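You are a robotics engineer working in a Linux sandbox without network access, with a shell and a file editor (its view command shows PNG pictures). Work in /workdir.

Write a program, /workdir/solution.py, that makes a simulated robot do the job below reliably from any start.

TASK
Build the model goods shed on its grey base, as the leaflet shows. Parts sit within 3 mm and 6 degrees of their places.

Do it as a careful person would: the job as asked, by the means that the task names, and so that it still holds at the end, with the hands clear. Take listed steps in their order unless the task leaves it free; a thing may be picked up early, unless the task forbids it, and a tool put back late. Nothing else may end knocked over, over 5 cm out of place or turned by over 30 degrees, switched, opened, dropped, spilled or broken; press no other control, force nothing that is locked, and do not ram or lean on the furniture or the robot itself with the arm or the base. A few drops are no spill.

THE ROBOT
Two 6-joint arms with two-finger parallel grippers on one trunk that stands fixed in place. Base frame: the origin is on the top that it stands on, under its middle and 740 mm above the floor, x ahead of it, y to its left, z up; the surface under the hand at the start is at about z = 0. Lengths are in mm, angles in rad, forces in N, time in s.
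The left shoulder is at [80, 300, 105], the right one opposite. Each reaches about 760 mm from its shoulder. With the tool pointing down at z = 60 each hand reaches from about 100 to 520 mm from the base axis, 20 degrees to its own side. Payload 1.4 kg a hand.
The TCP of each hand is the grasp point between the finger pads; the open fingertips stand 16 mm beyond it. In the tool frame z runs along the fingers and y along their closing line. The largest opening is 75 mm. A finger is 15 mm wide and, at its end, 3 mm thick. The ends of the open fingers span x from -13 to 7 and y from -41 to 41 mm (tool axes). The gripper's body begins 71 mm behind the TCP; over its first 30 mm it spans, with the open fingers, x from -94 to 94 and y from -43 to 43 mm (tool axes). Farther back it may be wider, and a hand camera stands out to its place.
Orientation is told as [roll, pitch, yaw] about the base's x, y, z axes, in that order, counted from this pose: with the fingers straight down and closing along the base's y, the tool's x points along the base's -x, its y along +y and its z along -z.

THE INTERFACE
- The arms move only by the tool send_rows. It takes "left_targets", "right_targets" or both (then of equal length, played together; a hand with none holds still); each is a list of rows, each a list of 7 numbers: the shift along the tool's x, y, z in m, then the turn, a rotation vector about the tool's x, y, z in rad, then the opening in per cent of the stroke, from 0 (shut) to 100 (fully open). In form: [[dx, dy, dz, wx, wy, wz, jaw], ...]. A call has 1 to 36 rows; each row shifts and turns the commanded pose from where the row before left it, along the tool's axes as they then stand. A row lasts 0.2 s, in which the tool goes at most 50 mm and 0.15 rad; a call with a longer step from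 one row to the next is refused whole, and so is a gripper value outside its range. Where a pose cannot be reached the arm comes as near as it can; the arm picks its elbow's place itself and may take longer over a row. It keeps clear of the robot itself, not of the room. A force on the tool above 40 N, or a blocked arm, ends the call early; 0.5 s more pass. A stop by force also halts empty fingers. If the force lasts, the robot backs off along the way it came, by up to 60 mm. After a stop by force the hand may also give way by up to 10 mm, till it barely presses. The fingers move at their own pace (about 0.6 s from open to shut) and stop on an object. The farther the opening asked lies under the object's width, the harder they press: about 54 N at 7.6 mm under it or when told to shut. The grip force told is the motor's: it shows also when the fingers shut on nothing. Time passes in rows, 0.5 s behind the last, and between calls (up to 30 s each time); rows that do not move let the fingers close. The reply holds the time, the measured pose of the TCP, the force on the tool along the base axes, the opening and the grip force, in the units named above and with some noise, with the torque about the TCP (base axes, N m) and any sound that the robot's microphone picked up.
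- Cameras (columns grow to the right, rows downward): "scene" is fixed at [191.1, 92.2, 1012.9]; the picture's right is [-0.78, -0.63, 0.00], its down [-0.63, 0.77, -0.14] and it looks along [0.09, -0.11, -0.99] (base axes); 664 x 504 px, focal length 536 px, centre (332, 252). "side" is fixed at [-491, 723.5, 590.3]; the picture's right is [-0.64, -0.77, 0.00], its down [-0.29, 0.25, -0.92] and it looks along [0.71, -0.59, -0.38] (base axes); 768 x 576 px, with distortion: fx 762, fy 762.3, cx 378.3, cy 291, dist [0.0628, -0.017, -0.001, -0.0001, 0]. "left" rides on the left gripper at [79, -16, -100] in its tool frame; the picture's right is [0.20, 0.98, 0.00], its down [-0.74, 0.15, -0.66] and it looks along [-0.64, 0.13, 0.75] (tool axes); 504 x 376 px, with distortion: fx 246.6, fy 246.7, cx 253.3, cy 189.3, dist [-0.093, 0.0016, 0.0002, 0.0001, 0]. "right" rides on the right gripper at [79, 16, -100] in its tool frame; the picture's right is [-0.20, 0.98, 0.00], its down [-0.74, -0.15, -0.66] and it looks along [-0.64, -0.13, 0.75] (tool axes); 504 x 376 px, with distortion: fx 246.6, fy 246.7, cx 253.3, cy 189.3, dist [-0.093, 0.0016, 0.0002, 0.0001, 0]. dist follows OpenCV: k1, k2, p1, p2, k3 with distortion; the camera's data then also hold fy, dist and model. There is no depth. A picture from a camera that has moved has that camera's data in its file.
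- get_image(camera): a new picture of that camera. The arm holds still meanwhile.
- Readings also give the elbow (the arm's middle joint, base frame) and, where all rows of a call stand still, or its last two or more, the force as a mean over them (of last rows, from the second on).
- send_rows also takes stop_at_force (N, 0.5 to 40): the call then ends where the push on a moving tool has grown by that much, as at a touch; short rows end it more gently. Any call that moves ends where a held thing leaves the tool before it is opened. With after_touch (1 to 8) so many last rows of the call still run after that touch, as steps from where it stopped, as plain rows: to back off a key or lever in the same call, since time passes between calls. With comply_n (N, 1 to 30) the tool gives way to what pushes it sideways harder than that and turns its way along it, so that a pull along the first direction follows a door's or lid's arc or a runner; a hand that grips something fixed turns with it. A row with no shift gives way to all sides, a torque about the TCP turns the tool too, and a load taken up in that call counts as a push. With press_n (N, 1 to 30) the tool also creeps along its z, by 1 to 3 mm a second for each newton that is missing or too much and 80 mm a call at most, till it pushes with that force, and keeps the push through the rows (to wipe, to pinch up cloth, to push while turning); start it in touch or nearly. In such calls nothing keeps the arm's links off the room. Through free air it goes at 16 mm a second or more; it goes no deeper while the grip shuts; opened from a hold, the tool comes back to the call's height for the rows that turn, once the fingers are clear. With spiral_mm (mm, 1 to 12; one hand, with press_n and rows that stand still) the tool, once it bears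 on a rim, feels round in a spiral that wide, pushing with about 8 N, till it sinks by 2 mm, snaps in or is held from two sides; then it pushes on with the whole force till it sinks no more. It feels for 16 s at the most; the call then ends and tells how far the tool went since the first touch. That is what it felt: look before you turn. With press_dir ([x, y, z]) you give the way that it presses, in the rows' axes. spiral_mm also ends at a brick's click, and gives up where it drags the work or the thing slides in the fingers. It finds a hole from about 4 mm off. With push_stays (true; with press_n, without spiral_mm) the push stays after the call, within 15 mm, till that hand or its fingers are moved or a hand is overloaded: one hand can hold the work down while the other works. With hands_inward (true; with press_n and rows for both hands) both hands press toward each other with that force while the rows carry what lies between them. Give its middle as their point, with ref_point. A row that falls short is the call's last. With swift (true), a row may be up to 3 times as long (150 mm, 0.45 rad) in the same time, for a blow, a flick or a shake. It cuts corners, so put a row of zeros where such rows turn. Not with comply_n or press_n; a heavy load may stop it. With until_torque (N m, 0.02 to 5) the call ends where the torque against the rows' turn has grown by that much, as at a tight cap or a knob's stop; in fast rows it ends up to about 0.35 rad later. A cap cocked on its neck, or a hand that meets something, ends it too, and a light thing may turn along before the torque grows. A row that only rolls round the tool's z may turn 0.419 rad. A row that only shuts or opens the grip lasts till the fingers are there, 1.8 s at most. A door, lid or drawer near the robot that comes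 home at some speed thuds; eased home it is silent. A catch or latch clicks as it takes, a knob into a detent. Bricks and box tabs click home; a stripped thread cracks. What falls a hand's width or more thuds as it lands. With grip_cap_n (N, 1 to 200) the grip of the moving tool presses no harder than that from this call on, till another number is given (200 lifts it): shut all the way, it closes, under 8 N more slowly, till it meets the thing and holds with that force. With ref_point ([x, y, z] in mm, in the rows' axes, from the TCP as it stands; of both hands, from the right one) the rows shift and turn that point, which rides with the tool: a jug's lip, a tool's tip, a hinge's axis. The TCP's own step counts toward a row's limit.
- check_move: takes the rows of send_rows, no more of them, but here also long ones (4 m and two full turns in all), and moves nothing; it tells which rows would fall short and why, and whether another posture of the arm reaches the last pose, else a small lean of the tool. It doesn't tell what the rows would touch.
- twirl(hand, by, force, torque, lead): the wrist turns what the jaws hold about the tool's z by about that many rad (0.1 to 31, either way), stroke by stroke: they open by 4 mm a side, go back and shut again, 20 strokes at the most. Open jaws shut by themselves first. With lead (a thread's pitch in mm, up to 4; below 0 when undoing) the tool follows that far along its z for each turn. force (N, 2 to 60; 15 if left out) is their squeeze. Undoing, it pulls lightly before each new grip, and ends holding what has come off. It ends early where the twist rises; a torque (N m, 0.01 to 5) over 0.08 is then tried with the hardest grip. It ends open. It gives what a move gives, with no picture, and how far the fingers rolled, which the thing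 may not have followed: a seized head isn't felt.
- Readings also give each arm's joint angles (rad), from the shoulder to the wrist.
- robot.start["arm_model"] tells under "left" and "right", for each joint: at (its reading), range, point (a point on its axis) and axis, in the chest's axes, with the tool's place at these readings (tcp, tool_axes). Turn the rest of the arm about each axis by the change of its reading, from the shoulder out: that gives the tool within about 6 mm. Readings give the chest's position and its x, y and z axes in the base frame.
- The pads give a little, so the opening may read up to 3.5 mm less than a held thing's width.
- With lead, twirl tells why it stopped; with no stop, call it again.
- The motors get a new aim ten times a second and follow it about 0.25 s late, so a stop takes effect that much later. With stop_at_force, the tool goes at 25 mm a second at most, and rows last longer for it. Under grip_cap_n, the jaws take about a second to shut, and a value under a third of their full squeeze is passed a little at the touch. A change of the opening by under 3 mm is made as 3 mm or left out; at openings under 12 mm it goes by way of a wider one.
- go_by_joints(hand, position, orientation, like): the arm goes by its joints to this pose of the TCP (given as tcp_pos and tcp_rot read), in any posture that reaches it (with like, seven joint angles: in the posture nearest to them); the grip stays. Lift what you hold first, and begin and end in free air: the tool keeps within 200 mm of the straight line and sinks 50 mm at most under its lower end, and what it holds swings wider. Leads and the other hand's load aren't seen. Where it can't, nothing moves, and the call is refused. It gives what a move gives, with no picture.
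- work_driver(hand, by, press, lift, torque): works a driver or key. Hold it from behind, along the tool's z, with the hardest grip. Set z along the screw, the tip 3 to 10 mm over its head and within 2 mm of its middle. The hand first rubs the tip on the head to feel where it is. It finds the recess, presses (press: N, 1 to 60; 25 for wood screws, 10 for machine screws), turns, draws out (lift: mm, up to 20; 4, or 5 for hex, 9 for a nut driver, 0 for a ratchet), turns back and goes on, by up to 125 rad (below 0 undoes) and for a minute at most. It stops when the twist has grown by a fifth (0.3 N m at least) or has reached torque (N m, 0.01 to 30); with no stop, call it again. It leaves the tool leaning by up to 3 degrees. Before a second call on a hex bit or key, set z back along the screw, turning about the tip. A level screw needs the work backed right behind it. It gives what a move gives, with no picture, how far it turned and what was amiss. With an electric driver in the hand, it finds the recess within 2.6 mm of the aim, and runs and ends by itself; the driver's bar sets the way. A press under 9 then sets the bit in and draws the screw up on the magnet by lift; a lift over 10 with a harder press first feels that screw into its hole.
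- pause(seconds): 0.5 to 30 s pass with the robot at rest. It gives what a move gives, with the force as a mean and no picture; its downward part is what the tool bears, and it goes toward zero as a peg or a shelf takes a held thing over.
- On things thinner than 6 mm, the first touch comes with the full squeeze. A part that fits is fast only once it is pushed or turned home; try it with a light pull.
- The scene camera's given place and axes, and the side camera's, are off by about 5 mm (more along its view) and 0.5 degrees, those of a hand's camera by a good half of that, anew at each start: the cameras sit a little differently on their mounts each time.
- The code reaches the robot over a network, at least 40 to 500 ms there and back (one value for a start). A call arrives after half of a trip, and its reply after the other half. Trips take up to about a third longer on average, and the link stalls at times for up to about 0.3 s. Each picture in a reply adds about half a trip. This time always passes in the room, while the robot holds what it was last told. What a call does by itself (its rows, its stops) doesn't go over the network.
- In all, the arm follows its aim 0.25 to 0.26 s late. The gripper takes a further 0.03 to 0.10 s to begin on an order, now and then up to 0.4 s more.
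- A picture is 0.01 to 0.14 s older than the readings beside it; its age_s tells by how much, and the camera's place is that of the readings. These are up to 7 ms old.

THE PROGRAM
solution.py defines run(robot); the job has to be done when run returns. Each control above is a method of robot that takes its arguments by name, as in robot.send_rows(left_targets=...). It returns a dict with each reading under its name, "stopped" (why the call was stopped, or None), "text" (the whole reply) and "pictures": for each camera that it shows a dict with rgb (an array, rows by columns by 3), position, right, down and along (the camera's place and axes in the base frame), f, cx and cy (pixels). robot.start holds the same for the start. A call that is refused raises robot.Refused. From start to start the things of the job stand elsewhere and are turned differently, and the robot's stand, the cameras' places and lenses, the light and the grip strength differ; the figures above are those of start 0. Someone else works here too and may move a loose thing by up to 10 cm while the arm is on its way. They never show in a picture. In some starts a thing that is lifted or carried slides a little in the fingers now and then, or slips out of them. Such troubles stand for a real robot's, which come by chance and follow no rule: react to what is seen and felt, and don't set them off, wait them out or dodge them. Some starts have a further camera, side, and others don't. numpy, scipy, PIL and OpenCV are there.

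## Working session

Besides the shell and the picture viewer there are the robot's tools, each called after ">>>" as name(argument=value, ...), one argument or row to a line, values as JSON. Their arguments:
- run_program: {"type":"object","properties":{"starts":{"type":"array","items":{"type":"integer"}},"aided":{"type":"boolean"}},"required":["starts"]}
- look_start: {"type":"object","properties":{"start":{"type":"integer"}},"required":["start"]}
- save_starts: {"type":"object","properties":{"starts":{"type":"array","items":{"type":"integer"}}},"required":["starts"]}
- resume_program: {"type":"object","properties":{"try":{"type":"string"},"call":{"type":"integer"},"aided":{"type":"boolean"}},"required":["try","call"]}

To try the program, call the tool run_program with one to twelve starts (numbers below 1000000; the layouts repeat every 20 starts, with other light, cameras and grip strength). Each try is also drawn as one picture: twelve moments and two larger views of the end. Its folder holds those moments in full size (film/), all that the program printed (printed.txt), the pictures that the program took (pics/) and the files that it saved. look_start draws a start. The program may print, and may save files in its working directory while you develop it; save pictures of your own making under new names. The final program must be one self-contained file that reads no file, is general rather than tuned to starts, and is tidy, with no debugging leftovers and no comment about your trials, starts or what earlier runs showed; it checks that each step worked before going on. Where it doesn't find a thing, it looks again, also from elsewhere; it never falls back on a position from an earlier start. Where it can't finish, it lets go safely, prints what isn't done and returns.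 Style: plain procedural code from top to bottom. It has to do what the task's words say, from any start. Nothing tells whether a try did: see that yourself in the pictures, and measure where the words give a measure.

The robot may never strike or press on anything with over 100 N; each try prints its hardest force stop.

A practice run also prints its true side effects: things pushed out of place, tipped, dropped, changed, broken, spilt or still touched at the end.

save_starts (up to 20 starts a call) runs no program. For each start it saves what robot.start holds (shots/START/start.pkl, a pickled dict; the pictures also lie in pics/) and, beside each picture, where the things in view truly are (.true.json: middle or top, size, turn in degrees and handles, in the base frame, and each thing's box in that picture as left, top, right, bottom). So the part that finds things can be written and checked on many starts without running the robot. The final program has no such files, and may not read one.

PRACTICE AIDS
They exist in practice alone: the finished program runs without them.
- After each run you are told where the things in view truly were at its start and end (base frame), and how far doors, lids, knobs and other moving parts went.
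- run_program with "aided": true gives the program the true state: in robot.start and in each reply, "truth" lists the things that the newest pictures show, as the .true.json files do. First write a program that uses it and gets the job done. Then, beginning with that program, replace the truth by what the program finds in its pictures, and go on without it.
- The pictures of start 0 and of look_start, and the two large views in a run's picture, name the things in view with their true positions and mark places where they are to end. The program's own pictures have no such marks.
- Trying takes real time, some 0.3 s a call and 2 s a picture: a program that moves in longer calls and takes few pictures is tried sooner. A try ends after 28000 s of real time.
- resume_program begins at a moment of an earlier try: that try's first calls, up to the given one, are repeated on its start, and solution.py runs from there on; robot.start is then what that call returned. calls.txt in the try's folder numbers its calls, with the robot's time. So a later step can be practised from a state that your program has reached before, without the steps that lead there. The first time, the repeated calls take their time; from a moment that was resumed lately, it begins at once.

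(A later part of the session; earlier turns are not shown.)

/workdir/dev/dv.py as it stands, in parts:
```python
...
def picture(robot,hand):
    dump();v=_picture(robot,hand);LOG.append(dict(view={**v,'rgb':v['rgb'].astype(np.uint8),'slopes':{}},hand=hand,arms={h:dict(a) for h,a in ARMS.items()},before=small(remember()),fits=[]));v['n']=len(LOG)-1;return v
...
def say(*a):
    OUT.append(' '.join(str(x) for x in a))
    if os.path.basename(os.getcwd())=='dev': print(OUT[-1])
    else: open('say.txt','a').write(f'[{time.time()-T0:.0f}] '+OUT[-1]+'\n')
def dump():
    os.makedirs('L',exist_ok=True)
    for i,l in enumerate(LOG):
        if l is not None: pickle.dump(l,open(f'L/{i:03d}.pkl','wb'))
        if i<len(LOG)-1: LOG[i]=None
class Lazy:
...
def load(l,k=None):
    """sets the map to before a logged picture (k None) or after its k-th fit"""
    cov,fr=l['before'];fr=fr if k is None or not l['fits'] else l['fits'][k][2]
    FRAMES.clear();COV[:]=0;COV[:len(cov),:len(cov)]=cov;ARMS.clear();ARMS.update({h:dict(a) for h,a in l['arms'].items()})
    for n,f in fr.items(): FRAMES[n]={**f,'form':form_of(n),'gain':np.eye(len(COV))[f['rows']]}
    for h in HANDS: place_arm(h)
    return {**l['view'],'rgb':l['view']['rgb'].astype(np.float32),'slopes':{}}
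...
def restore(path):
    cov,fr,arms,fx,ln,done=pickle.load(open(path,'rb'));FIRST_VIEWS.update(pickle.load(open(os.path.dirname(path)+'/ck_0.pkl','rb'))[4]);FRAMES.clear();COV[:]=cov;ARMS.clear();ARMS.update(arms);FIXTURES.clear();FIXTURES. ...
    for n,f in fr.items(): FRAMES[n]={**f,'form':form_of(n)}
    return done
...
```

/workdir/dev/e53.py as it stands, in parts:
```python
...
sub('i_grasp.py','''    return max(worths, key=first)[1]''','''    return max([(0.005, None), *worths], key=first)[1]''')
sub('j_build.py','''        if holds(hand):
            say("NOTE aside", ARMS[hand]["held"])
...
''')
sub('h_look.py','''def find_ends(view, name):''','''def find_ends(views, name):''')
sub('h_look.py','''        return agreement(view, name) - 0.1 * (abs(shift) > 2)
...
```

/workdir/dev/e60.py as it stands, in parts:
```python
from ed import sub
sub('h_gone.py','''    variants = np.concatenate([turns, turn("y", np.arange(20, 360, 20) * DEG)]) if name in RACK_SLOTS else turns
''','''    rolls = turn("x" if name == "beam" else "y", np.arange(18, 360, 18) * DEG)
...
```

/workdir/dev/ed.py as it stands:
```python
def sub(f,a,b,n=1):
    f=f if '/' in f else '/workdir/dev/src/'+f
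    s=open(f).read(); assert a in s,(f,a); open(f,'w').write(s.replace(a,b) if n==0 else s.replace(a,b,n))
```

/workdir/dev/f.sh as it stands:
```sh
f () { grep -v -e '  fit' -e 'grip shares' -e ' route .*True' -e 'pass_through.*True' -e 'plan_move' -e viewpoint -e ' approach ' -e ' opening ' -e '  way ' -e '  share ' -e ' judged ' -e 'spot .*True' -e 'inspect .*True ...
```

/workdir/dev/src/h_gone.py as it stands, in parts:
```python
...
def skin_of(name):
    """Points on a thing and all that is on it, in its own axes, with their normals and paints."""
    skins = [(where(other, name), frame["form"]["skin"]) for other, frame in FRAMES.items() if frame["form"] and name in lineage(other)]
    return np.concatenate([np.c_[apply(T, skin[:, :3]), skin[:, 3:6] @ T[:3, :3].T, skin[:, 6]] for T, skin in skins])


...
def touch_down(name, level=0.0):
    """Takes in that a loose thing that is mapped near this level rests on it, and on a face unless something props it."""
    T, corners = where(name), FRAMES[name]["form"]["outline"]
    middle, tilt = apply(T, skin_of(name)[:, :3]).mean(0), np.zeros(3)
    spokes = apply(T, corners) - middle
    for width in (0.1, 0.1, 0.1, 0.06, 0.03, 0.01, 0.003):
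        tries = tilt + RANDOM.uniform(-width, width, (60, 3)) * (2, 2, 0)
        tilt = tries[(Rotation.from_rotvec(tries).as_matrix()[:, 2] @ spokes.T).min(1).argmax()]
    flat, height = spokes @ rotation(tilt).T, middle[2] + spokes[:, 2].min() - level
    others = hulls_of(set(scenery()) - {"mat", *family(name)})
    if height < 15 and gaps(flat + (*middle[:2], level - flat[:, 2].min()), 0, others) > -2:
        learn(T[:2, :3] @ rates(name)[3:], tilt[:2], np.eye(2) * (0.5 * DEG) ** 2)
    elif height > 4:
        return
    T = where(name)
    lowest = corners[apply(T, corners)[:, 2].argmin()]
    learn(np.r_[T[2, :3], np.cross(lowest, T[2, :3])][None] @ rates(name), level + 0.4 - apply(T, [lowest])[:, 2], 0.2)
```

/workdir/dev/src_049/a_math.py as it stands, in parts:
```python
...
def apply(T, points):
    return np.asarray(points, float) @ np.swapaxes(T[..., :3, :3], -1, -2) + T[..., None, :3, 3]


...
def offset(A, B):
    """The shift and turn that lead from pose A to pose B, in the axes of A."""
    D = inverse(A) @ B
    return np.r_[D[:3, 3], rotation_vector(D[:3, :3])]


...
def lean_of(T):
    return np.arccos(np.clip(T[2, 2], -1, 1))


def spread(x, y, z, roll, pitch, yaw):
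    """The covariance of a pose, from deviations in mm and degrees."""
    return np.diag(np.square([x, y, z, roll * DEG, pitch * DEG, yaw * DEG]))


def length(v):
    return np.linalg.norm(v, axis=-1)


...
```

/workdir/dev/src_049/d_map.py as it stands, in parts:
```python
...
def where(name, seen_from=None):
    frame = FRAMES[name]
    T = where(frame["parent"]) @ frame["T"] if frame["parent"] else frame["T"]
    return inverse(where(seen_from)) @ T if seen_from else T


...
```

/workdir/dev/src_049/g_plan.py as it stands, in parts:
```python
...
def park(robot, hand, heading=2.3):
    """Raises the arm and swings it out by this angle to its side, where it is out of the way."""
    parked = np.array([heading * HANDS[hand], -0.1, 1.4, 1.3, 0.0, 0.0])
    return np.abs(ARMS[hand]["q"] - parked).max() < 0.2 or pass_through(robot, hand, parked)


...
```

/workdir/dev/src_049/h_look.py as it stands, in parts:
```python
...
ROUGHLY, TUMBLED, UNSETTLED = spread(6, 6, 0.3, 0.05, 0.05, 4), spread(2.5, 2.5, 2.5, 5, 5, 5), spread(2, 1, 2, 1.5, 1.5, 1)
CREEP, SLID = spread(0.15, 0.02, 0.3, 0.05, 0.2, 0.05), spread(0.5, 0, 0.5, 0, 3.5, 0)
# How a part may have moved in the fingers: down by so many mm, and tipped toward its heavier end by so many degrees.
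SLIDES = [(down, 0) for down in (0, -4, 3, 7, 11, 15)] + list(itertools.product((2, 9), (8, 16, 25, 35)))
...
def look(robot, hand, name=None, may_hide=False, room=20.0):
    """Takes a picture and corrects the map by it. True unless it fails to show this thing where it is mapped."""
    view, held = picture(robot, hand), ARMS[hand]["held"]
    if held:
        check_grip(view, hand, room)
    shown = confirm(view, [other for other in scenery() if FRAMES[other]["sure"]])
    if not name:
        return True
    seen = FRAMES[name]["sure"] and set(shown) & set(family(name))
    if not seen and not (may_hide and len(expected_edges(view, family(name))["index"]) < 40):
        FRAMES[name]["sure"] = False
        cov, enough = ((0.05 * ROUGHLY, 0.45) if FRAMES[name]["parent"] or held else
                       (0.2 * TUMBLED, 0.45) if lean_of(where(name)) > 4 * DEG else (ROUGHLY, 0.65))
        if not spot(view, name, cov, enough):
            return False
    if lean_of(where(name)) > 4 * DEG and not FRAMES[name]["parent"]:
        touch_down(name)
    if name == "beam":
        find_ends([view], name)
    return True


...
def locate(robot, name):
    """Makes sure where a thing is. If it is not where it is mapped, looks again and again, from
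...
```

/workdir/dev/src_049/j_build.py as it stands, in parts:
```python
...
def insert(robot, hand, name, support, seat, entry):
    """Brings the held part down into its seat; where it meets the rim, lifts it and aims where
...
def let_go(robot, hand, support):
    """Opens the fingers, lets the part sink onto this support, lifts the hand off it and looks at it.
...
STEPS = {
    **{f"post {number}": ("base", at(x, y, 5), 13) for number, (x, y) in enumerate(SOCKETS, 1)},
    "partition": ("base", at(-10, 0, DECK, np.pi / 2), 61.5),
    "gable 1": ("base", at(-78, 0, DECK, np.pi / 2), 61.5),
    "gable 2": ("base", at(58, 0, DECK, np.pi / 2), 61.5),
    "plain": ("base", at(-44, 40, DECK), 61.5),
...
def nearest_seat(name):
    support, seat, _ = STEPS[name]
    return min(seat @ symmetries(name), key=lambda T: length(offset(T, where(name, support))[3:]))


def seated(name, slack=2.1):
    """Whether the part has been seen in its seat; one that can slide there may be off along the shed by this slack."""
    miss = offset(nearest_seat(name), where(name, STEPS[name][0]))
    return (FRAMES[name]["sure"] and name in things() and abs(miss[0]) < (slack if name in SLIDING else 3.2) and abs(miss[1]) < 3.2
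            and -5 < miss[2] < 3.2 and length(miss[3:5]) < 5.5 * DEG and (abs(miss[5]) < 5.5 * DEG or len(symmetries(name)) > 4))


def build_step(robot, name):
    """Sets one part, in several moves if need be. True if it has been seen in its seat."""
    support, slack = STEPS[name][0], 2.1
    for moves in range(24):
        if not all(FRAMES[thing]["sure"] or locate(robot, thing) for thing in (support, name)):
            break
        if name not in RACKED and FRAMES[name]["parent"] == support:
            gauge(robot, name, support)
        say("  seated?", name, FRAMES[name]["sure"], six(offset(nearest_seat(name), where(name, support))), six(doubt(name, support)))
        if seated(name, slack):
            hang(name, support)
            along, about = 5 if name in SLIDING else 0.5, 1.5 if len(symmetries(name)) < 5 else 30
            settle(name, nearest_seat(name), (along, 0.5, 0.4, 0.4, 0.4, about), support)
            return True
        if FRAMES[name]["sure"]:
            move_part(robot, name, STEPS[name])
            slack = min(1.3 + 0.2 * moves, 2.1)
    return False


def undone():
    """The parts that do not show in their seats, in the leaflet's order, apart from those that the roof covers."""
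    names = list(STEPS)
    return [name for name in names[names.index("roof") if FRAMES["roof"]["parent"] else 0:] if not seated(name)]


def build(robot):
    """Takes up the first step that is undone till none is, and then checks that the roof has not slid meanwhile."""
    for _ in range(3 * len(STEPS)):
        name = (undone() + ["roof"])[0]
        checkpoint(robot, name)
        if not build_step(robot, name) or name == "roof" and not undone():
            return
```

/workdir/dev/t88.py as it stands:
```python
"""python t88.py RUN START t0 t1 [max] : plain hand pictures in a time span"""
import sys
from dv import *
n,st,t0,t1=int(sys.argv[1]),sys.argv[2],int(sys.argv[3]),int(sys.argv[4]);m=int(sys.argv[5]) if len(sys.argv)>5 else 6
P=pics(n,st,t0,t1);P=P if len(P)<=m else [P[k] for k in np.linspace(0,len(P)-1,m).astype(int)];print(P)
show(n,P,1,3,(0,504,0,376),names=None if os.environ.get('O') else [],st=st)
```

```bash
cd /workdir/dev; cat > e61.py <<'EOF'
from ed import sub
sub('j_build.py','''def seated(name, slack=2.1):
    """Whether the part has been seen in its seat; one that can slide there may be off along the shed by this slack."""
    miss = offset(nearest_seat(name), where(name, STEPS[name][0]))
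''','''def misfit(name):
    return offset(nearest_seat(name), where(name, STEPS[name][0]))


def seated(name, slack=2.1):
    """Whether the part has been seen in its seat; one that can slide there may be off along the shed by this slack."""
    miss = misfit(name)
''')
sub('j_build.py','''        if name not in RACKED and FRAMES[name]["parent"] == support:
''','''        if FRAMES[name]["parent"] == support and (name not in RACKED or length(misfit(name)[:3]) > 1.8):
''')
EOF
PYTHONPATH=. python e61.py
cat > main_mid.py <<'EOF'
import sys; sys.path.insert(0,'/workdir/dev')
from dv import *
import dv
D='/workdir/runs/050_start6008';CK=12;PIC=112;HAND='left'
def run(robot):
  try:
    restore(f'{D}/ck_{CK}.pkl');load(Lazy(D)[PIC],-1)
    let_go(robot,HAND,'base')
    print(build_step(robot,'window 2'))
    build(robot);[park(robot,h) for h in HANDS];print(undone())
    picture(robot,'scene')
  finally: dump()
EOF
cp main_mid.py ../solution.py; . ./f.sh; f ../runs/050_start6008 1380 1900 200 | head -30
```

```text
[1381] seen True [-1.95 3.07 74.95 0.09 6.44 0.09] 78.9 [0.35 0.19 0.39] grip [-2.19 -0.08 -0.85 0.13 -0.36 0.11]
[1381] NOTE unseen or blocked partition 10
[1381] insert right partition base -> False 233.7s
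[1384] NOTE aside partition
[1386] carry partition [11. 34.] -1.0 49
[1394] seen True [-3.55 2.33 34.67 0.48 0.51 -0.26] 35.0 [2.45 2.68 0.62] grip [-2.17 -0.08 -0.86 0.12 -0.34 0.15]
[1398] seen True [ 0.62 -0.09 7.16 -0.01 -0.36 -0.15] 7.4 [2.46 2.66 0.58] grip [-2.18 -0.08 -0.85 0.1 -0.33 0.17]
[1404] lowered, by readings [-0.05 0.23 0.78 0.09 0.04 0.1 ] 0.8 [0. 0.] 0 missed [ 0.55 -0.26]
[1405] seen True [-0.54 0.14 0.83 0.15 0.03 0.14] 0.9 [2.45 2.67 0.58] grip [-2.18 -0.08 -0.86 0.08 -0.33 0.18]
[1405] TAPS partition 1
[1405] insert right partition -> True 20.7s
[1410] spot partition -> False 0.2s
[1423] spot partition -> False 0.1s
[1438] spot partition -> False 0.2s
[1438] inspect partition -> False 27.8s
[1461] found partition [(0.09, ([178., 136., 87.]), ([ 0.16, 0.09, -0.98])), (0.07, ([189., 95., 31.]), ([-0.06, 0.89, 0.45])), (0.07, ([188., 92., 55.]), ([-0.07, 0.94, -0.33])), (0.07, ([192., 142.,
[1475] found partition [(0.64, ([191., 132., 90.]), ([-0.11, 0.27, -0.96])), (0.62, ([188., 140., 1.]), ([0.02, 0.02, 1. ])), (0.55, ([198., 100., 32.]), ([-0.22, 0.92, 0.32])), (0.54, ([185., 162., 8
[1489] found partition [(0.61, ([186., 141., 1.]), ([0.05, 0.02, 1. ])), (0.53, ([201., 96., 33.]), ([-0.23, 0.91, 0.35])), (0.52, ([196., 124., 89.]), ([-0.11, 0.27, -0.96])), (0.51, ([187., 172., 72
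[1508] found partition [(0.77, ([186., 144., 1.]), ([ 0.06, -0.04, 1. ])), (0.72, ([197., 94., 32.]), ([-0.15, 0.91, 0.38])), (0.71, ([199., 197., 39.]), ([-0.04, -1. , -0.07])), (0.7, ([189., 156., 7
[1534] found partition [(0.7, ([196., 84., 33.]), ([-0.15, 0.94, 0.3 ])), (0.67, ([186., 142., 0.]), ([0.04, 0.02, 1. ])), (0.62, ([204., 202., 43.]), ([-0.16, -0.98, -0.14])), (0.61, ([190., 147., 83
[1567] found partition [(0.69, ([193., 124., 46.]), ([-0.27, 0.95, -0.18])), (0.67, ([177., 201., 36.]), ([ 0.18, -0.98, 0.12])), (0.66, ([181., 162., 0.]), ([0.02, 0.01, 1. ])), (0.63, ([190., 134., 
[1604] found partition [(0.65, ([187., 142., 1.]), ([ 0.03, -0.05, 1. ])), (0.62, ([192., 124., 49.]), ([-0.2 , 0.95, -0.23])), (0.62, ([191., 153., 79.]), ([ 0.05, -0.57, -0.82])), (0.61, ([180., 198
[1635] found partition [(0.67, ([211., 78., 32.]), ([-0.27, 0.91, 0.32])), (0.65, ([192., 154., 47.]), ([ 0.14, -0.97, -0.17])), (0.64, ([191., 145., 78.]), ([ 0.08, -0.58, -0.81])), (0.61, ([197., 95
[1673] found partition [(0.8, ([197., 207., 34.]), ([-0.02, -1. , 0.02])), (0.67, ([193., 119., 40.]), ([ 0.03, 1. , -0.09])), (0.65, ([203., 192., 74.]), ([-0.19, -0.66, -0.73])), (0.6, ([188., 178.,
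[1709] found partition [(0.63, ([166., 207., 59.]), ([ 0.24, -0.89, -0.39])), (0.63, ([192., 76., 34.]), ([-0.09, 0.98, 0.17])), (0.62, ([146., 92., 27.]), ([0.59, 0.72, 0.36])), (0.61, ([160., 121., 
[1753] found partition [(0.85, ([238., 106., 58.]), ([-0.67, 0.51, -0.54])), (0.83, ([198., 79., 34.]), ([-0.14, 0.97, 0.19])), (0.8, ([152., 80., 29.]), ([0.52, 0.82, 0.23])), (0.78, ([241., 151., 61
[1792] found partition [(0.74, ([179., 92., 78.]), ([ 0.06, 0.6 , -0.8 ])), (0.71, ([177., 78., 36.]), ([ 0.07, 1. , -0. ])), (0.69, ([184., 162., 46.]), ([-0.05, -0.99, -0.17])), (0.69, ([142., 93., 
[1822] locate partition -> False 411.6s
[1822] build_step partition -> False 717.3s
[1830] END chimney [ 76.73 380.44 -42.81 -0.01 0.07 44.92]
```

>>> resume_program(
  try="050_start6008",
  call=413,
)

```text
start 6008: the program ran to its end; ended at 1920 s after 308 calls; force stops 0; side effects: none; picture: runs/054_start6008/film.png
truly, at the start (base frame, mm): goods shed base middle [319.0, -52.0, 10.0], turned -84.0 degrees; grooved timber post middle [260.0, -227.0, 41.0], turned -90.0 degrees; grooved timber post middle [260.0, -275.0, 41.0], turned -90.0 degrees; grooved timber post middle [260.0, -323.0, 41.0], turned -90.0 degrees; grooved timber post middle [310.0, -227.0, 41.0], turned -90.0 degrees; grooved timber post middle [310.0, -275.0, 41.0], turned -90.0 degrees; grooved timber post middle [310.0, -323.0, 41.0], turned -90.0 degrees; door panel middle [261.0, 127.0, 35.0], turned -90.0 degrees; window panel middle [307.0, 127.0, 35.0], turned -90.0 degrees; window panel middle [353.0, 127.0, 35.0], turned -90.0 degrees; plain brick panel middle [399.0, 127.0, 35.0], turned -90.0 degrees; plastered partition middle [261.0, 217.0, 50.0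], turned -90.0 degrees; brick gable middle [330.0, 217.0, 50.0], turned -90.0 degrees; brick gable middle [400.0, 217.0, 50.0], turned -90.0 degrees; ridge beam middle [464.0, 218.0, 8.0], turned -87.0 degrees; slate roof middle [431.0, -299.0, 26.0], turned -85.0 degrees
truly, at the end (base frame, mm): goods shed base middle [319.0, -52.0, 10.0], turned -84.0 degrees; grooved timber post middle [358.0, -37.0, 42.0], turned -174.0 degrees; grooved timber post middle [286.0, -114.0, 42.0], turned -84.0 degrees; grooved timber post middle [366.0, -105.0, 42.0], turned 6.0 degrees; grooved timber post middle [270.0, 21.0, 42.0], turned 6.0 degrees; grooved timber post middle [350.0, 30.0, 42.0], turned 96.0 degrees; grooved timber post middle [278.0, -46.0, 42.0], turned -174.0 degrees; door panel middle [274.0, -12.0, 49.0], turned -84.0 degrees; window panel middle [361.0, -71.0, 49.0], turned -84.0 degrees; window panel middle [282.0, -80.0, 49.0], turned -83.0 degrees; plain brick panel middle [354.0, -3.0, 49.0], turned -84.0 degrees; plastered partition middle [318.0, -42.0, 64.0], turned 6.0 degrees; brick gable middle [310.0, 26.0, 64.0], turned -174.0 degrees; brick gable middle [325.0, -110.0, 64.0], turned 7.0 degrees; ridge beam middle [318.0, -41.0, 106.0], turned 97.0 degrees; slate roof middle [317.0, -41.0, 101.0], turned -83.0 degrees
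True
[]
```

```bash
cd /workdir/dev; . ./f.sh; f ../runs/054_start6008 0 190 170 | grep -v -e carry -e 'take ' -e lowered | head -32; awk -F'[][]' '$2>=1406 && $2<=1510' ../runs/050_start6008/say.txt | grep -e share -e judged | sed 's/  */ /g' | cut -c1-190 | head -20;  O=1 OMP_NUM_THREADS=1 python t88.py 50 6008 1404 1510 6
```

```text
[37] gauged window 2 left [ 33. -180. 180.] [-2.8 -2.47 7.64 -0.18 2.02 0.63] [0.79 0.88 1. ]
[50] gauged window 2 right [ 98. 30. 253.] [-3.11 -1.74 8.5 -0.65 2.5 -0.15] [0.52 0.36 0.26]
[61] gauged window 2 left [-101. -33. 217.] [-2.8 -1.72 8.34 -0.74 2.68 -0.26] [0.46 0.35 0.24]
[61] gauge window 2 base -> None 29.5s
[61] seated? window 2 True [-2.8 -1.72 8.34 -0.74 2.68 -0.26] [0.46 0.35 0.24 0.36 0.62 0.38]
[62] STEP window 2 right 0.61 tilt 17 lean 0 [-2.74 0. 60.52] 5.5 0.75 base [ 24. -40. 18.] 0
[79] grip [ 0.33 -0. 1.34 0. 0.13 -0. ] [0.73 0.15 0.6 0.3 0.53 0.4 ]
[88] NOTE slid [ 0.61 0.64 -0.09 -0.09 -0.09 0.28] [-1.07 0.09 -1.37 0.04 -0.67 0.15]
[88] seen True [ 0.72 0.96 95.43 -0.27 -6.01 -0.33] 98.5 [0.69 0.34 0.7 ] grip [-0.55 0.11 -0.29 0.05 -0.72 0.17]
[92] seen True [-0.2 0.3 70.49 -0.13 -5.81 -0.18] 73.5 [0.56 0.26 0.65] grip [-0.65 0.13 -0.13 0.01 -0.69 0.13]
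[99] seen True [ 0.06 -0.49 48.41 -0.09 0.1 0.13] 48.5 [0.59 0.24 0.63] grip [-0.67 0.13 -0.06 0.04 -0.69 0.11]
[106] seen True [0.16 1.03 2.36 0.02 0.31 0.17] 2.5 [0.59 0.25 0.62] grip [-0.83 0.15 0.01 0.05 -0.47 0.09]
[106] TAPS window 2 1
[106] insert right window 2 base -> True 21.4s
[111] seated? window 2 True [-0.53 1.05 0.68 0.09 0.33 0.04] [1.4 1.06 0.98 0.99 1.29 0.5 ]
[111] build_step window 2 -> True 79.1s
[112] CHECKPOINT 4 clock 1195.2
[115] locate post 5 -> True 4.0s
[115] seated? post 5 True [-0.75 -0.29 0.51 0.03 -0.03 0.42] [0.21 0.25 0.1 0.1 0.08 0.56]
[115] build_step post 5 -> True 4.0s
[116] CHECKPOINT 5 clock 1205.4
[121] locate post 6 -> True 5.2s
[121] seated? post 6 True [ 0.01 -0.44 0.45 -0.13 0.03 0.1 ] [0.21 0.32 0.11 0.09 0.12 0.57]
[121] build_step post 6 -> True 5.2s
[122] CHECKPOINT 6 clock 1219.2
[127] locate partition -> True 4.8s
[127] seated? partition True [-0.45 -0.08 0.3 0.06 -0.05 -0.69] [0.18 0.22 0.08 0.07 0.09 0.29]
[127] build_step partition -> True 4.8s
[128] CHECKPOINT 7 clock 1230.7
[132] locate gable 1 -> True 3.8s
[132] seated? gable 1 True [-0.44 0.26 0.42 0.09 -0.12 -0.44] [0.23 0.26 0.09 0.08 0.08 0.59]
[132] build_step gable 1 -> True 3.8s
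[1410] share partition 0.16
[1423] share partition 0.15
[1438] share partition 0.25
[1489] judged [184.18 140.79 1.96] [0.54 0.08 0.84] [0.3 0.17] [0.29 0.15] [ 0.1 -0.03] [184.18 140.79 1.96] [0.54 0.08 0.84]
[1490] judged [196.78 101.57 36.06] [-0.22 0.98 0. ] [0.23 0.48] [0.25 0.48] [-0.01 0.37] [196.78 101.57 36.06] [-0.22 0.98 0. ]
[1490] judged [202.21 126.68 65.99] [-0.65 0.37 -0.67] [0.17 0.33] [0.14 0.3 ] [0.02 0.08] [202.21 126.68 65.99] [-0.65 0.37 -0.67]
[1491] judged [190.75 173.98 63.54] [-0.24 -0.67 -0.7 ] [0.04 0.15] [0.12 0.2 ] [0.01 0.16] [190.75 173.98 63.54] [-0.24 -0.67 -0.7 ]
[1491] judged [189.96 141.65 2.49] [-0.98 -0.19 0.09] [0. 0.] [0. 0.] [-0. 0.] [189.96 141.65 2.49] [-0.98 -0.19 0.09]
[1491] judged [129.31 131.83 20.02] [ 0.98 -0.05 -0.18] [0. 0.] [0.02 0. ] [-0. 0.08] [129.31 131.83 20.02] [ 0.98 -0.05 -0.18]
[1508] judged [186.84 142.54 1.92] [0.63 0.1 0.77] [0.67 0.09 0.33] [0.62 0.14 0.29] [ 0.03 -0.02 -0.02] [186.84 142.54 1.92] [0.63 0.1 0.77]
[1509] judged [195.4 98.91 35.1 ] [-0.02 1. -0.02] [0.13 0.14 0.27] [0.11 0.13 0.23] [-0.22 0.06 -0.08] [195.4 98.91 35.1 ] [-0.02 1. -0.02]
[1510] judged [195.92 200.96 31.86] [ 0.09 -0.99 -0.15] [0. 0.17 0.22] [0.01 0.21 0.16] [-0.06 0.13 -0.01] [195.92 200.96 31.86] [ 0.09 -0.99 -0.15]
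[139, 140, 141, 142, 145, 147]
```

View /workdir/v/a.png

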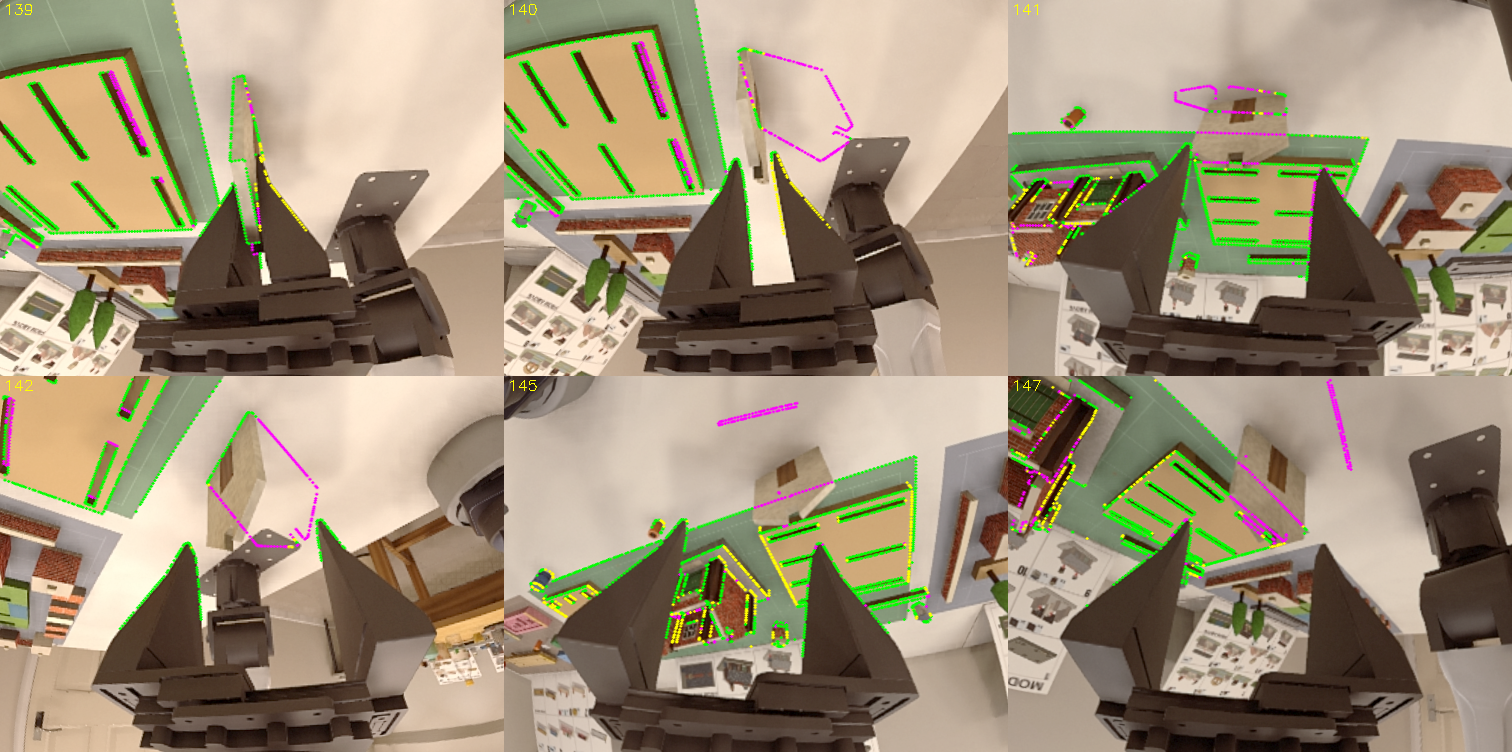

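```bash
cd /workdir/dev; cat > e62.py <<'EOF'
from ed import sub
sub('h_gone.py','''    middle, tilt = apply(T, skin_of(name)[:, :3]).mean(0), np.zeros(3)
    spokes = apply(T, corners) - middle
    for width in (0.1, 0.1, 0.1, 0.06, 0.03, 0.01, 0.003):
''','''    middle, stands = apply(T, skin_of(name)[:, :3]).mean(0), lean_of(T) < 8 * DEG
    spokes, tilt = apply(T, corners) - middle, stands * np.cross(T[:3, 2], (0, 0, 1))
    for width in () if stands else (0.1, 0.1, 0.1, 0.06, 0.03, 0.01, 0.003):
''')
EOF
PYTHONPATH=. python e62.py; grep -n get_image ../runs/050_start6008/calls.txt | sed -n '140p'; cat > main_mid.py <<'EOF'
import sys; sys.path.insert(0,'/workdir/dev')
from dv import *
import dv
D='/workdir/runs/050_start6008';CK=12;PIC=139;HAND='right'
def run(robot):
  try:
    restore(f'{D}/ck_{CK}.pkl');load(Lazy(D)[PIC],-1)
    let_go(robot,HAND,None)
    say('AFTER',FRAMES['partition']['sure'],where('partition')[:3,3],where('partition')[:3,2])
    FRAMES['partition'].update(sure=False,absent=True)
    say('LOCATE',locate(robot,'partition'),where('partition')[:3,3],where('partition')[:3,2])
    build(robot);[park(robot,h) for h in HANDS];print(undone())
    picture(robot,'scene')
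  finally: dump()
EOF
cp main_mid.py ../solution.py
```

```text
501:501 1255.0 s get_image
```

>>> resume_program(
  try="050_start6008",
  call=501,
)

```text
start 6008: the program ran to its end; ended at 1823 s after 134 calls; force stops 0; side effects: none; picture: runs/055_start6008/film.png
truly, at the start (base frame, mm): goods shed base middle [319.0, -52.0, 10.0], turned -84.0 degrees; grooved timber post middle [260.0, -227.0, 41.0], turned -90.0 degrees; grooved timber post middle [260.0, -275.0, 41.0], turned -90.0 degrees; grooved timber post middle [260.0, -323.0, 41.0], turned -90.0 degrees; grooved timber post middle [310.0, -227.0, 41.0], turned -90.0 degrees; grooved timber post middle [310.0, -275.0, 41.0], turned -90.0 degrees; grooved timber post middle [310.0, -323.0, 41.0], turned -90.0 degrees; door panel middle [261.0, 127.0, 35.0], turned -90.0 degrees; window panel middle [307.0, 127.0, 35.0], turned -90.0 degrees; window panel middle [353.0, 127.0, 35.0], turned -90.0 degrees; plain brick panel middle [399.0, 127.0, 35.0], turned -90.0 degrees; plastered partition middle [261.0, 217.0, 50.0], turned -90.0 degrees; brick gable middle [330.0, 217.0, 50.0], turned -90.0 degrees; brick gable middle [400.0, 217.0, 50.0], turned -90.0 degrees; ridge beam middle [464.0, 218.0, 8.0], turned -87.0 degrees; slate roof middle [431.0, -299.0, 26.0], turned -85.0 degrees
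truly, at the end (base frame, mm): goods shed base middle [319.0, -52.0, 10.0], turned -84.0 degrees; grooved timber post middle [358.0, -37.0, 42.0], turned -174.0 degrees; grooved timber post middle [285.0, -116.0, 43.0], turned -84.0 degrees; grooved timber post middle [366.0, -106.0, 43.0], turned 7.0 degrees; grooved timber post middle [271.0, 22.0, 43.0], turned 6.0 degrees; grooved timber post middle [350.0, 31.0, 42.0], turned 96.0 degrees; grooved timber post middle [278.0, -45.0, 43.0], turned -173.0 degrees; door panel middle [274.0, -11.0, 49.0], turned -83.0 degrees; window panel middle [361.0, -70.0, 49.0], turned -84.0 degrees; window panel middle [282.0, -81.0, 60.0], turned -86.0 degrees; plain brick panel middle [354.0, -3.0, 49.0], turned -84.0 degrees; plastered partition middle [186.0, 146.0, 46.0], turned 99.0 degrees; brick gable middle [310.0, 27.0, 64.0], turned -174.0 degrees; brick gable middle [326.0, -112.0, 64.0], turned 7.0 degrees; ridge beam middle [464.0, 218.0, 8.0], turned -87.0 degrees; slate roof middle [431.0, -299.0, 26.0], turned -85.0 degrees
['post 5', 'post 6', 'partition', 'gable 1', 'gable 2', 'door', 'window 2', 'beam', 'roof', 'chimney', 'vent', 'barrel', 'pot']
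```

```bash
cd /workdir/dev; . ./f.sh; f ../runs/055_start6008 0 9999 150 | grep -v -e carry -e 'take ' -e lowered -e ' seen ' -e ' grip ' -e CHECKP -e gauged -e 'locate .* True' -e 'build_step .* True' | head -70
```

```text
[220] rise cut 67 7 8 6.5
[223] AFTER True [187.93 141.51 0.58] [-0. -0.01 1. ]
[246] found partition [(0.1, ([191., 140., 3.]), ([-0.13, -0.11, 0.99])), (0.07, ([190., 131., 92.]), ([-0.14, 0.14, -0.98])), (0.07, ([189., 102., 20
[258] found partition [(0.31, ([190., 116., 77.]), ([-0.07, 0.64, -0.77])), (0.31, ([185., 137., 1.]), ([ 0.04, -0.03, 1. ])), (0.3, ([185., 182., 31.
[270] found partition [(0.34, ([187., 140., 0.]), ([0.01, 0.02, 1. ])), (0.33, ([200., 92., 35.]), ([-0.22, 0.98, 0.01])), (0.33, ([185., 196., 45.]),
[272] LOCATE True [187.27 140.37 0.44] [0. 0. 1.]
[282] seated? post 1 True [ 1.06 -0.46 0.49 -0.13 0. 0.46] [0.2 0.35 0.1 0.07 0.07 0.81]
[337] gauge post 3 base -> None 48.9s
[337] seated? post 3 True [-0.62 0.56 0.96 -0.03 -2.08 -0.03] [0.65 0.37 0.3 0.34 0.56 0.59]
[351] spot post 5 -> False 0.1s
[358] spot post 5 -> False 0.1s
[358] inspect post 5 -> False 20.8s
[381] found post 5 [(0.14, ([ 8., -341., 50.]), ([ 0.52, -0.63, -0.58])), (0.14, ([ 53., -381., 50.]), ([-0.73, 0.35, -0.58])), (0.14, ([ 1., -353., 6
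[393] found post 5 [(0.39, ([ -5., -351., 70.]), ([ 0.43, 0.03, -0.9 ])), (0.38, ([ 25., -356., 3.]), ([-0.53, 0.17, 0.83])), (0.37, ([ 300., -144., 7
[412] found post 5 [(0.48, ([ -26., -390., 68.]), ([ 0.22, 0.42, -0.88])), (0.47, ([ -7., -359., 5.]), ([-0.31, -0.47, 0.83]))]
[429] found post 5 [(0.4, ([ 42., -347., 6.]), ([-0.63, -0.04, 0.78])), (0.39, ([ 12., -341., 75.]), ([ 0.11, -0.15, -0.98])), (0.38, ([ -3., -360., 5
[450] found post 5 [(0.63, ([ 30., -355., 6.]), ([ 0.56, -0.23, 0.8 ])), (0.59, ([ 75., -375., 62.]), ([-0.58, 0.32, -0.75])), (0.52, ([ 58., -343., 5
[472] found post 5 [(0.43, ([ 39., -355., 4.]), ([ 0.36, -0.23, 0.91])), (0.43, ([ 65., -384., 58.]), ([-0.39, 0.55, -0.73])), (0.42, ([ 67., -360., 7
[481] found post 5 [(0.29, ([ 43., -403., 73.]), ([-0.21, 0.21, -0.95])), (0.28, ([ 31., -382., 2.]), ([ 0.17, -0.28, 0.95])), (0.21, ([ 57., -363., 4
[500] found post 5 [(0.36, ([ 290., -134., 74.]), ([-0.08, 0.17, -0.98])), (0.34, ([ 286., -125., 4.]), ([ 0.04, -0.1 , 0.99])), (0.27, ([ 296., -130.
[520] found post 5 [(0.31, ([ 77., -349., 71.]), ([-0.13, -0.36, -0.92])), (0.29, ([ 64., -375., 3.]), ([0.26, 0.32, 0.91])), (0.28, ([ 73., -392., 52
[529] found post 5 [(0.33, ([ 284., -121., 84.]), ([-0. , 0.01, -1. ])), (0.33, ([ 282., -123., 4.]), ([ 0.08, -0.05, 1. ])), (0.08, ([ 307., -140., 2
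[559] found post 5 [(0.5, ([ -25., -415., 2.]), ([-0. , 0.27, 0.96])), (0.46, ([ -22., -389., 74.]), ([-0.04, -0.3 , -0.95])), (0.33, ([ -48., -413., 
[585] found post 5 [(0.37, ([ 13., -353., 5.]), ([ 0.51, -0.13, 0.85])), (0.37, ([ 43., -338., 3.]), ([-0.54, -0.35, 0.77])), (0.35, ([ 49., -366., 69
[601] locate post 5 -> False 263.8s
[601] build_step post 5 -> False 263.8s
```

```bash
cd /workdir/dev; cat > e63.py <<'EOF'
from ed import sub
sub('h_look.py','''        cov, enough = ((0.05 * ROUGHLY, 0.45) if FRAMES[name]["parent"] or held else
''','''        cov, enough = ((0.05 * ROUGHLY + ROCKED * (name in RACKED), 0.45) if FRAMES[name]["parent"] or held else
''')
sub('h_look.py','''CREEP, SLID = spread(0.15, 0.02, 0.3, 0.05, 0.2, 0.05), spread(0.5, 0, 0.5, 0, 3.5, 0)
''','''CREEP, SLID, ROCKED = spread(0.15, 0.02, 0.3, 0.05, 0.2, 0.05), spread(0.5, 0, 0.5, 0, 3.5, 0), spread(0, 0, 0, 2, 2, 0)
''')
sub('j_build.py','''    """Takes up the first step that is undone till none is, and then checks that the roof has not slid meanwhile."""
''','''    """Takes up the first step that is undone till none is, and then checks that the roof has not slid meanwhile.
    A doubt about a part that has been set is cleared before the next one is fetched."""
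''')
sub('j_build.py','''        name = (undone() + ["roof"])[0]
''','''        name = min(undone(), key=lambda name: FRAMES[name]["parent"] != STEPS[name][0], default="roof")
''')
EOF
PYTHONPATH=. python e63.py
```

```text
(no output)
```

>>> resume_program(
  try="050_start6008",
  call=501,
)

```text
start 6008: the program ran to its end; ended at 2987 s after 572 calls; force stops 0; side effects: none; picture: runs/056_start6008/film.png
truly, at the start (base frame, mm): goods shed base middle [319.0, -52.0, 10.0], turned -84.0 degrees; grooved timber post middle [260.0, -227.0, 41.0], turned -90.0 degrees; grooved timber post middle [260.0, -275.0, 41.0], turned -90.0 degrees; grooved timber post middle [260.0, -323.0, 41.0], turned -90.0 degrees; grooved timber post middle [310.0, -227.0, 41.0], turned -90.0 degrees; grooved timber post middle [310.0, -275.0, 41.0], turned -90.0 degrees; grooved timber post middle [310.0, -323.0, 41.0], turned -90.0 degrees; door panel middle [261.0, 127.0, 35.0], turned -90.0 degrees; window panel middle [307.0, 127.0, 35.0], turned -90.0 degrees; window panel middle [353.0, 127.0, 35.0], turned -90.0 degrees; plain brick panel middle [399.0, 127.0, 35.0], turned -90.0 degrees; plastered partition middle [261.0, 217.0, 50.0], turned -90.0 degrees; brick gable middle [330.0, 217.0, 50.0], turned -90.0 degrees; brick gable middle [400.0, 217.0, 50.0], turned -90.0 degrees; ridge beam middle [464.0, 218.0, 8.0], turned -87.0 degrees; slate roof middle [431.0, -299.0, 26.0], turned -85.0 degrees
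truly, at the end (base frame, mm): goods shed base middle [319.0, -52.0, 10.0], turned -84.0 degrees; grooved timber post middle [358.0, -37.0, 42.0], turned -173.0 degrees; grooved timber post middle [286.0, -114.0, 42.0], turned -84.0 degrees; grooved timber post middle [366.0, -105.0, 42.0], turned 7.0 degrees; grooved timber post middle [271.0, 21.0, 42.0], turned 6.0 degrees; grooved timber post middle [350.0, 30.0, 42.0], turned 96.0 degrees; grooved timber post middle [278.0, -47.0, 42.0], turned -173.0 degrees; door panel middle [274.0, -12.0, 49.0], turned -85.0 degrees; window panel middle [282.0, -81.0, 49.0], turned -82.0 degrees; plain brick panel middle [354.0, -3.0, 49.0], turned -83.0 degrees; plastered partition middle [318.0, -42.0, 64.0], turned -173.0 degrees; brick gable middle [310.0, 26.0, 64.0], turned -174.0 degrees; brick gable middle [326.0, -110.0, 64.0], turned 7.0 degrees; ridge beam middle [318.0, -41.0, 106.0], turned 97.0 degrees; slate roof middle [318.0, -41.0, 101.0], turned -83.0 degrees; brick chimney middle [325.0, -91.0, 139.0], turned -173.0 degrees
[]
```

```bash
cd /workdir/dev; . ./f.sh; f ../runs/056_start6008 0 9999 130 | grep -v -e carry -e 'take ' -e lowered -e ' seen ' -e ' grip ' -e CHECKP -e gauged -e 'locate .* True' -e 'build_step .* True' -e 'insert .* True' | head -60
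```

```text
[2] rise cut 68 6 8 6.0
[4] AFTER True [187.91 141.45 0.55] [ 0. -0. 1.]
[23] found partition [(0.79, ([183., 143., 3.]), ([0.97, 0.23, 0.13])), (0.69, ([261., 161., 15.]), ([-0.96, -0.23, -0.15])), (0.6
[35] found partition [(1.75, ([179., 145., 4.]), ([0.97, 0.17, 0.16])), (1.53, ([260., 154., 15.]), ([-0.99, -0.05, -0.13])), (1.5
[54] found partition [(1.6, ([177., 152., 6.]), ([0.99, 0.04, 0.12])), (1.56, ([258., 200., 8.]), ([ 0.02, -1. , 0.01])), (1.54, (
[57] LOCATE True [179.03 147.24 3.54] [0.96 0.18 0.19]
[65] seated? post 1 True [ 0.6 -0.19 0.46 0.07 1.01 -0.11] [1.12 0.34 0.1 0.31 0.93 0.65]
[71] seated? post 3 True [-0.32 0.55 0.46 0.28 -1.91 0.12] [0.96 0.58 0.09 0.48 0.8 0.59]
[77] seated? post 5 True [ 0.36 -0.12 0.43 3.69 -0.78 -0.27] [0.78 0.77 0.1 0.64 0.66 0.75]
[77] NOTE recheck post 3 False [-0.84 0.54 0.41 0.35 -1.18 -0.2 ]
[88] seated? post 3 True [-0.36 -0.49 0.42 -0.63 -0.6 -0.22] [1.15 0.26 0.11 0.24 0.93 0.66]
[95] seated? post 6 True [-0.35 -0.53 0.43 0.06 -1.78 0.17] [0.41 1.12 0.11 0.94 0.37 0.64]
[100] seated? gable 1 True [-0.4 1.08 0.39 -0.56 0.3 -0.35] [0.63 0.35 0.09 0.27 0.45 0.61]
[113] seated? gable 2 True [ 0.16 1.27 0.31 -2.45 -0.59 0.24] [0.51 0.36 0.1 0.31 0.4 0.54]
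[113] NOTE recheck post 3 False [-0.36 -0.24 0.41 -0.42 -0.3 -0.13]
[118] seated? post 3 True [-0.91 0.45 0.41 0.04 -1.38 0.14] [1.18 0.21 0.13 0.22 1.04 0.58]
[122] seated? door True [ 0.33 0.77 0.17 0.57 1.77 -0.19] [0.4 0.24 0.15 0.25 0.63 0.43]
[155] spot window 2 -> False 0.1s
[160] spot window 2 -> False 0.1s
[164] spot window 2 -> False 0.1s
[169] spot window 2 -> False 0.1s
[169] gauge window 2 base -> None 32.5s
[169] seated? window 2 False [-1.87 1.98 0.18 -1.88 3.04 -2.11] [0.95 0.24 0.36 0.27 0.94 0.53]
[173] spot window 2 -> False 0.1s
[208] spot window 2 -> False 0.1s
[213] spot window 2 -> False 0.1s
[217] spot window 2 -> False 0.1s
[230] spot window 2 -> False 0.1s
[230] gauge window 2 base -> None 49.9s
[230] seated? window 2 False [-3.86 2.37 0.5 -2.3 2.12 -2.66] [1.2 0.25 0.31 0.27 1.04 0.6 ]
[247] spot window 2 -> False 0.1s
[260] spot window 2 -> False 0.1s
[264] spot window 2 -> False 0.1s
[269] spot window 2 -> False 0.1s
[269] gauge window 2 base -> None 33.1s
[269] seated? window 2 False [ 0.51 3.26 1.18 -2.5 2.49 -2.72] [0.65 0.3 0.36 0.34 0.64 0.65]
[305] gauge window 2 base -> None 22.3s
[305] seated? window 2 True [-2.34 -1.57 11.31 -1.76 2.79 -2.61] [0.37 0.34 0.16 0.34 0.31 0.35]
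[305] STEP window 2 right 0.96 tilt 7 lean 0 [-8. 0. 44.] 5.5 0.97 base [ 24. -40. 18.] 0
[354] TAPS window 2 1
[360] seated? window 2 True [-0.8 -0.22 0.13 -0.78 0.46 -0.49] [1.33 0.6 0.97 0.58 0.59 0.4 ]
[360] NOTE recheck post 6 False [-0.54 -0.16 0.47 0.18 -1.5 -0.01]
[373] seated? post 6 True [ 0.07 -0.35 0.48 -0.14 -0.21 -0.18] [1.18 0.21 0.11 0.22 1.09 0.59]
[373] NOTE recheck post 3 False [-0.73 0.31 0.4 -0.14 -1.62 0.01]
[377] seated? post 3 True [-0.35 0.64 0.41 0.55 -0.59 -0.41] [1.15 0.22 0.12 0.25 1.06 0.64]
[377] NOTE recheck gable 2 False [-0.45 1.13 0.37 -2.5 -0.19 0.86]
[382] seated? gable 2 True [-0.57 0.7 0.35 0.25 0. 0.88] [0.68 0.27 0.09 0.22 0.51 0.63]
[382] seated? partition True [ 118.41 -205.62 -13.86 64.71 -57.81 -71.44] [0.32 0.29 0.25 0.21 0.26 0.21]
[387] STEP partition left 0.03 tilt -20 lean 0 [ 0. 10.39 41. ] 70.8 0.41 wall rack [ 0. 42. 4.] 0
[426] TAPS partition 1
[431] seated? partition True [ 42.07 255.46 -13.18 -0.13 -0.43 83.48] [0.82 1.61 0.7 1.32 0.57 1.32]
[431] STEP partition left 0.56 tilt -20 lean 0 [ 0. 0. 66.] 5.5 1.0 base [-10. 0. 18.] 0
[495] TAPS partition 1
[504] seated? partition True [-0.4 -0.21 1.66 0.03 0.25 0.27] [1.09 0.29 1.66 0.19 0.53 0.19]
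[509] seated? post 2 True [-0.02 -0.51 0.37 0.22 -0.58 -0.34] [0.77 0.86 0.09 0.79 0.75 0.88]
[509] NOTE recheck post 6 False [ 0.14 -0.24 0.48 -0.05 -0.03 -0.37]
[522] seated? post 6 True [ 0.38 0.22 0.48 0.19 -0.45 0.36] [1.12 0.6 0.12 0.51 0.91 0.62]
[527] seated? plain True [ 1.03 -0.99 0.32 -0.84 0.22 -0.08] [0.66 0.33 0.09 0.39 0.73 0.75]
[532] seated? window 1 True [ 0.69 0.14 0.31 0. -0.24 -0.45] [0.5 0.2 0.09 0.21 0.55 0.36]
[533] seated? beam True [-241.52 175.34 -98.03 -0.02 -0.07 -3.87] [0.17 0.25 0.18 0.1 0.05 0.06]
```

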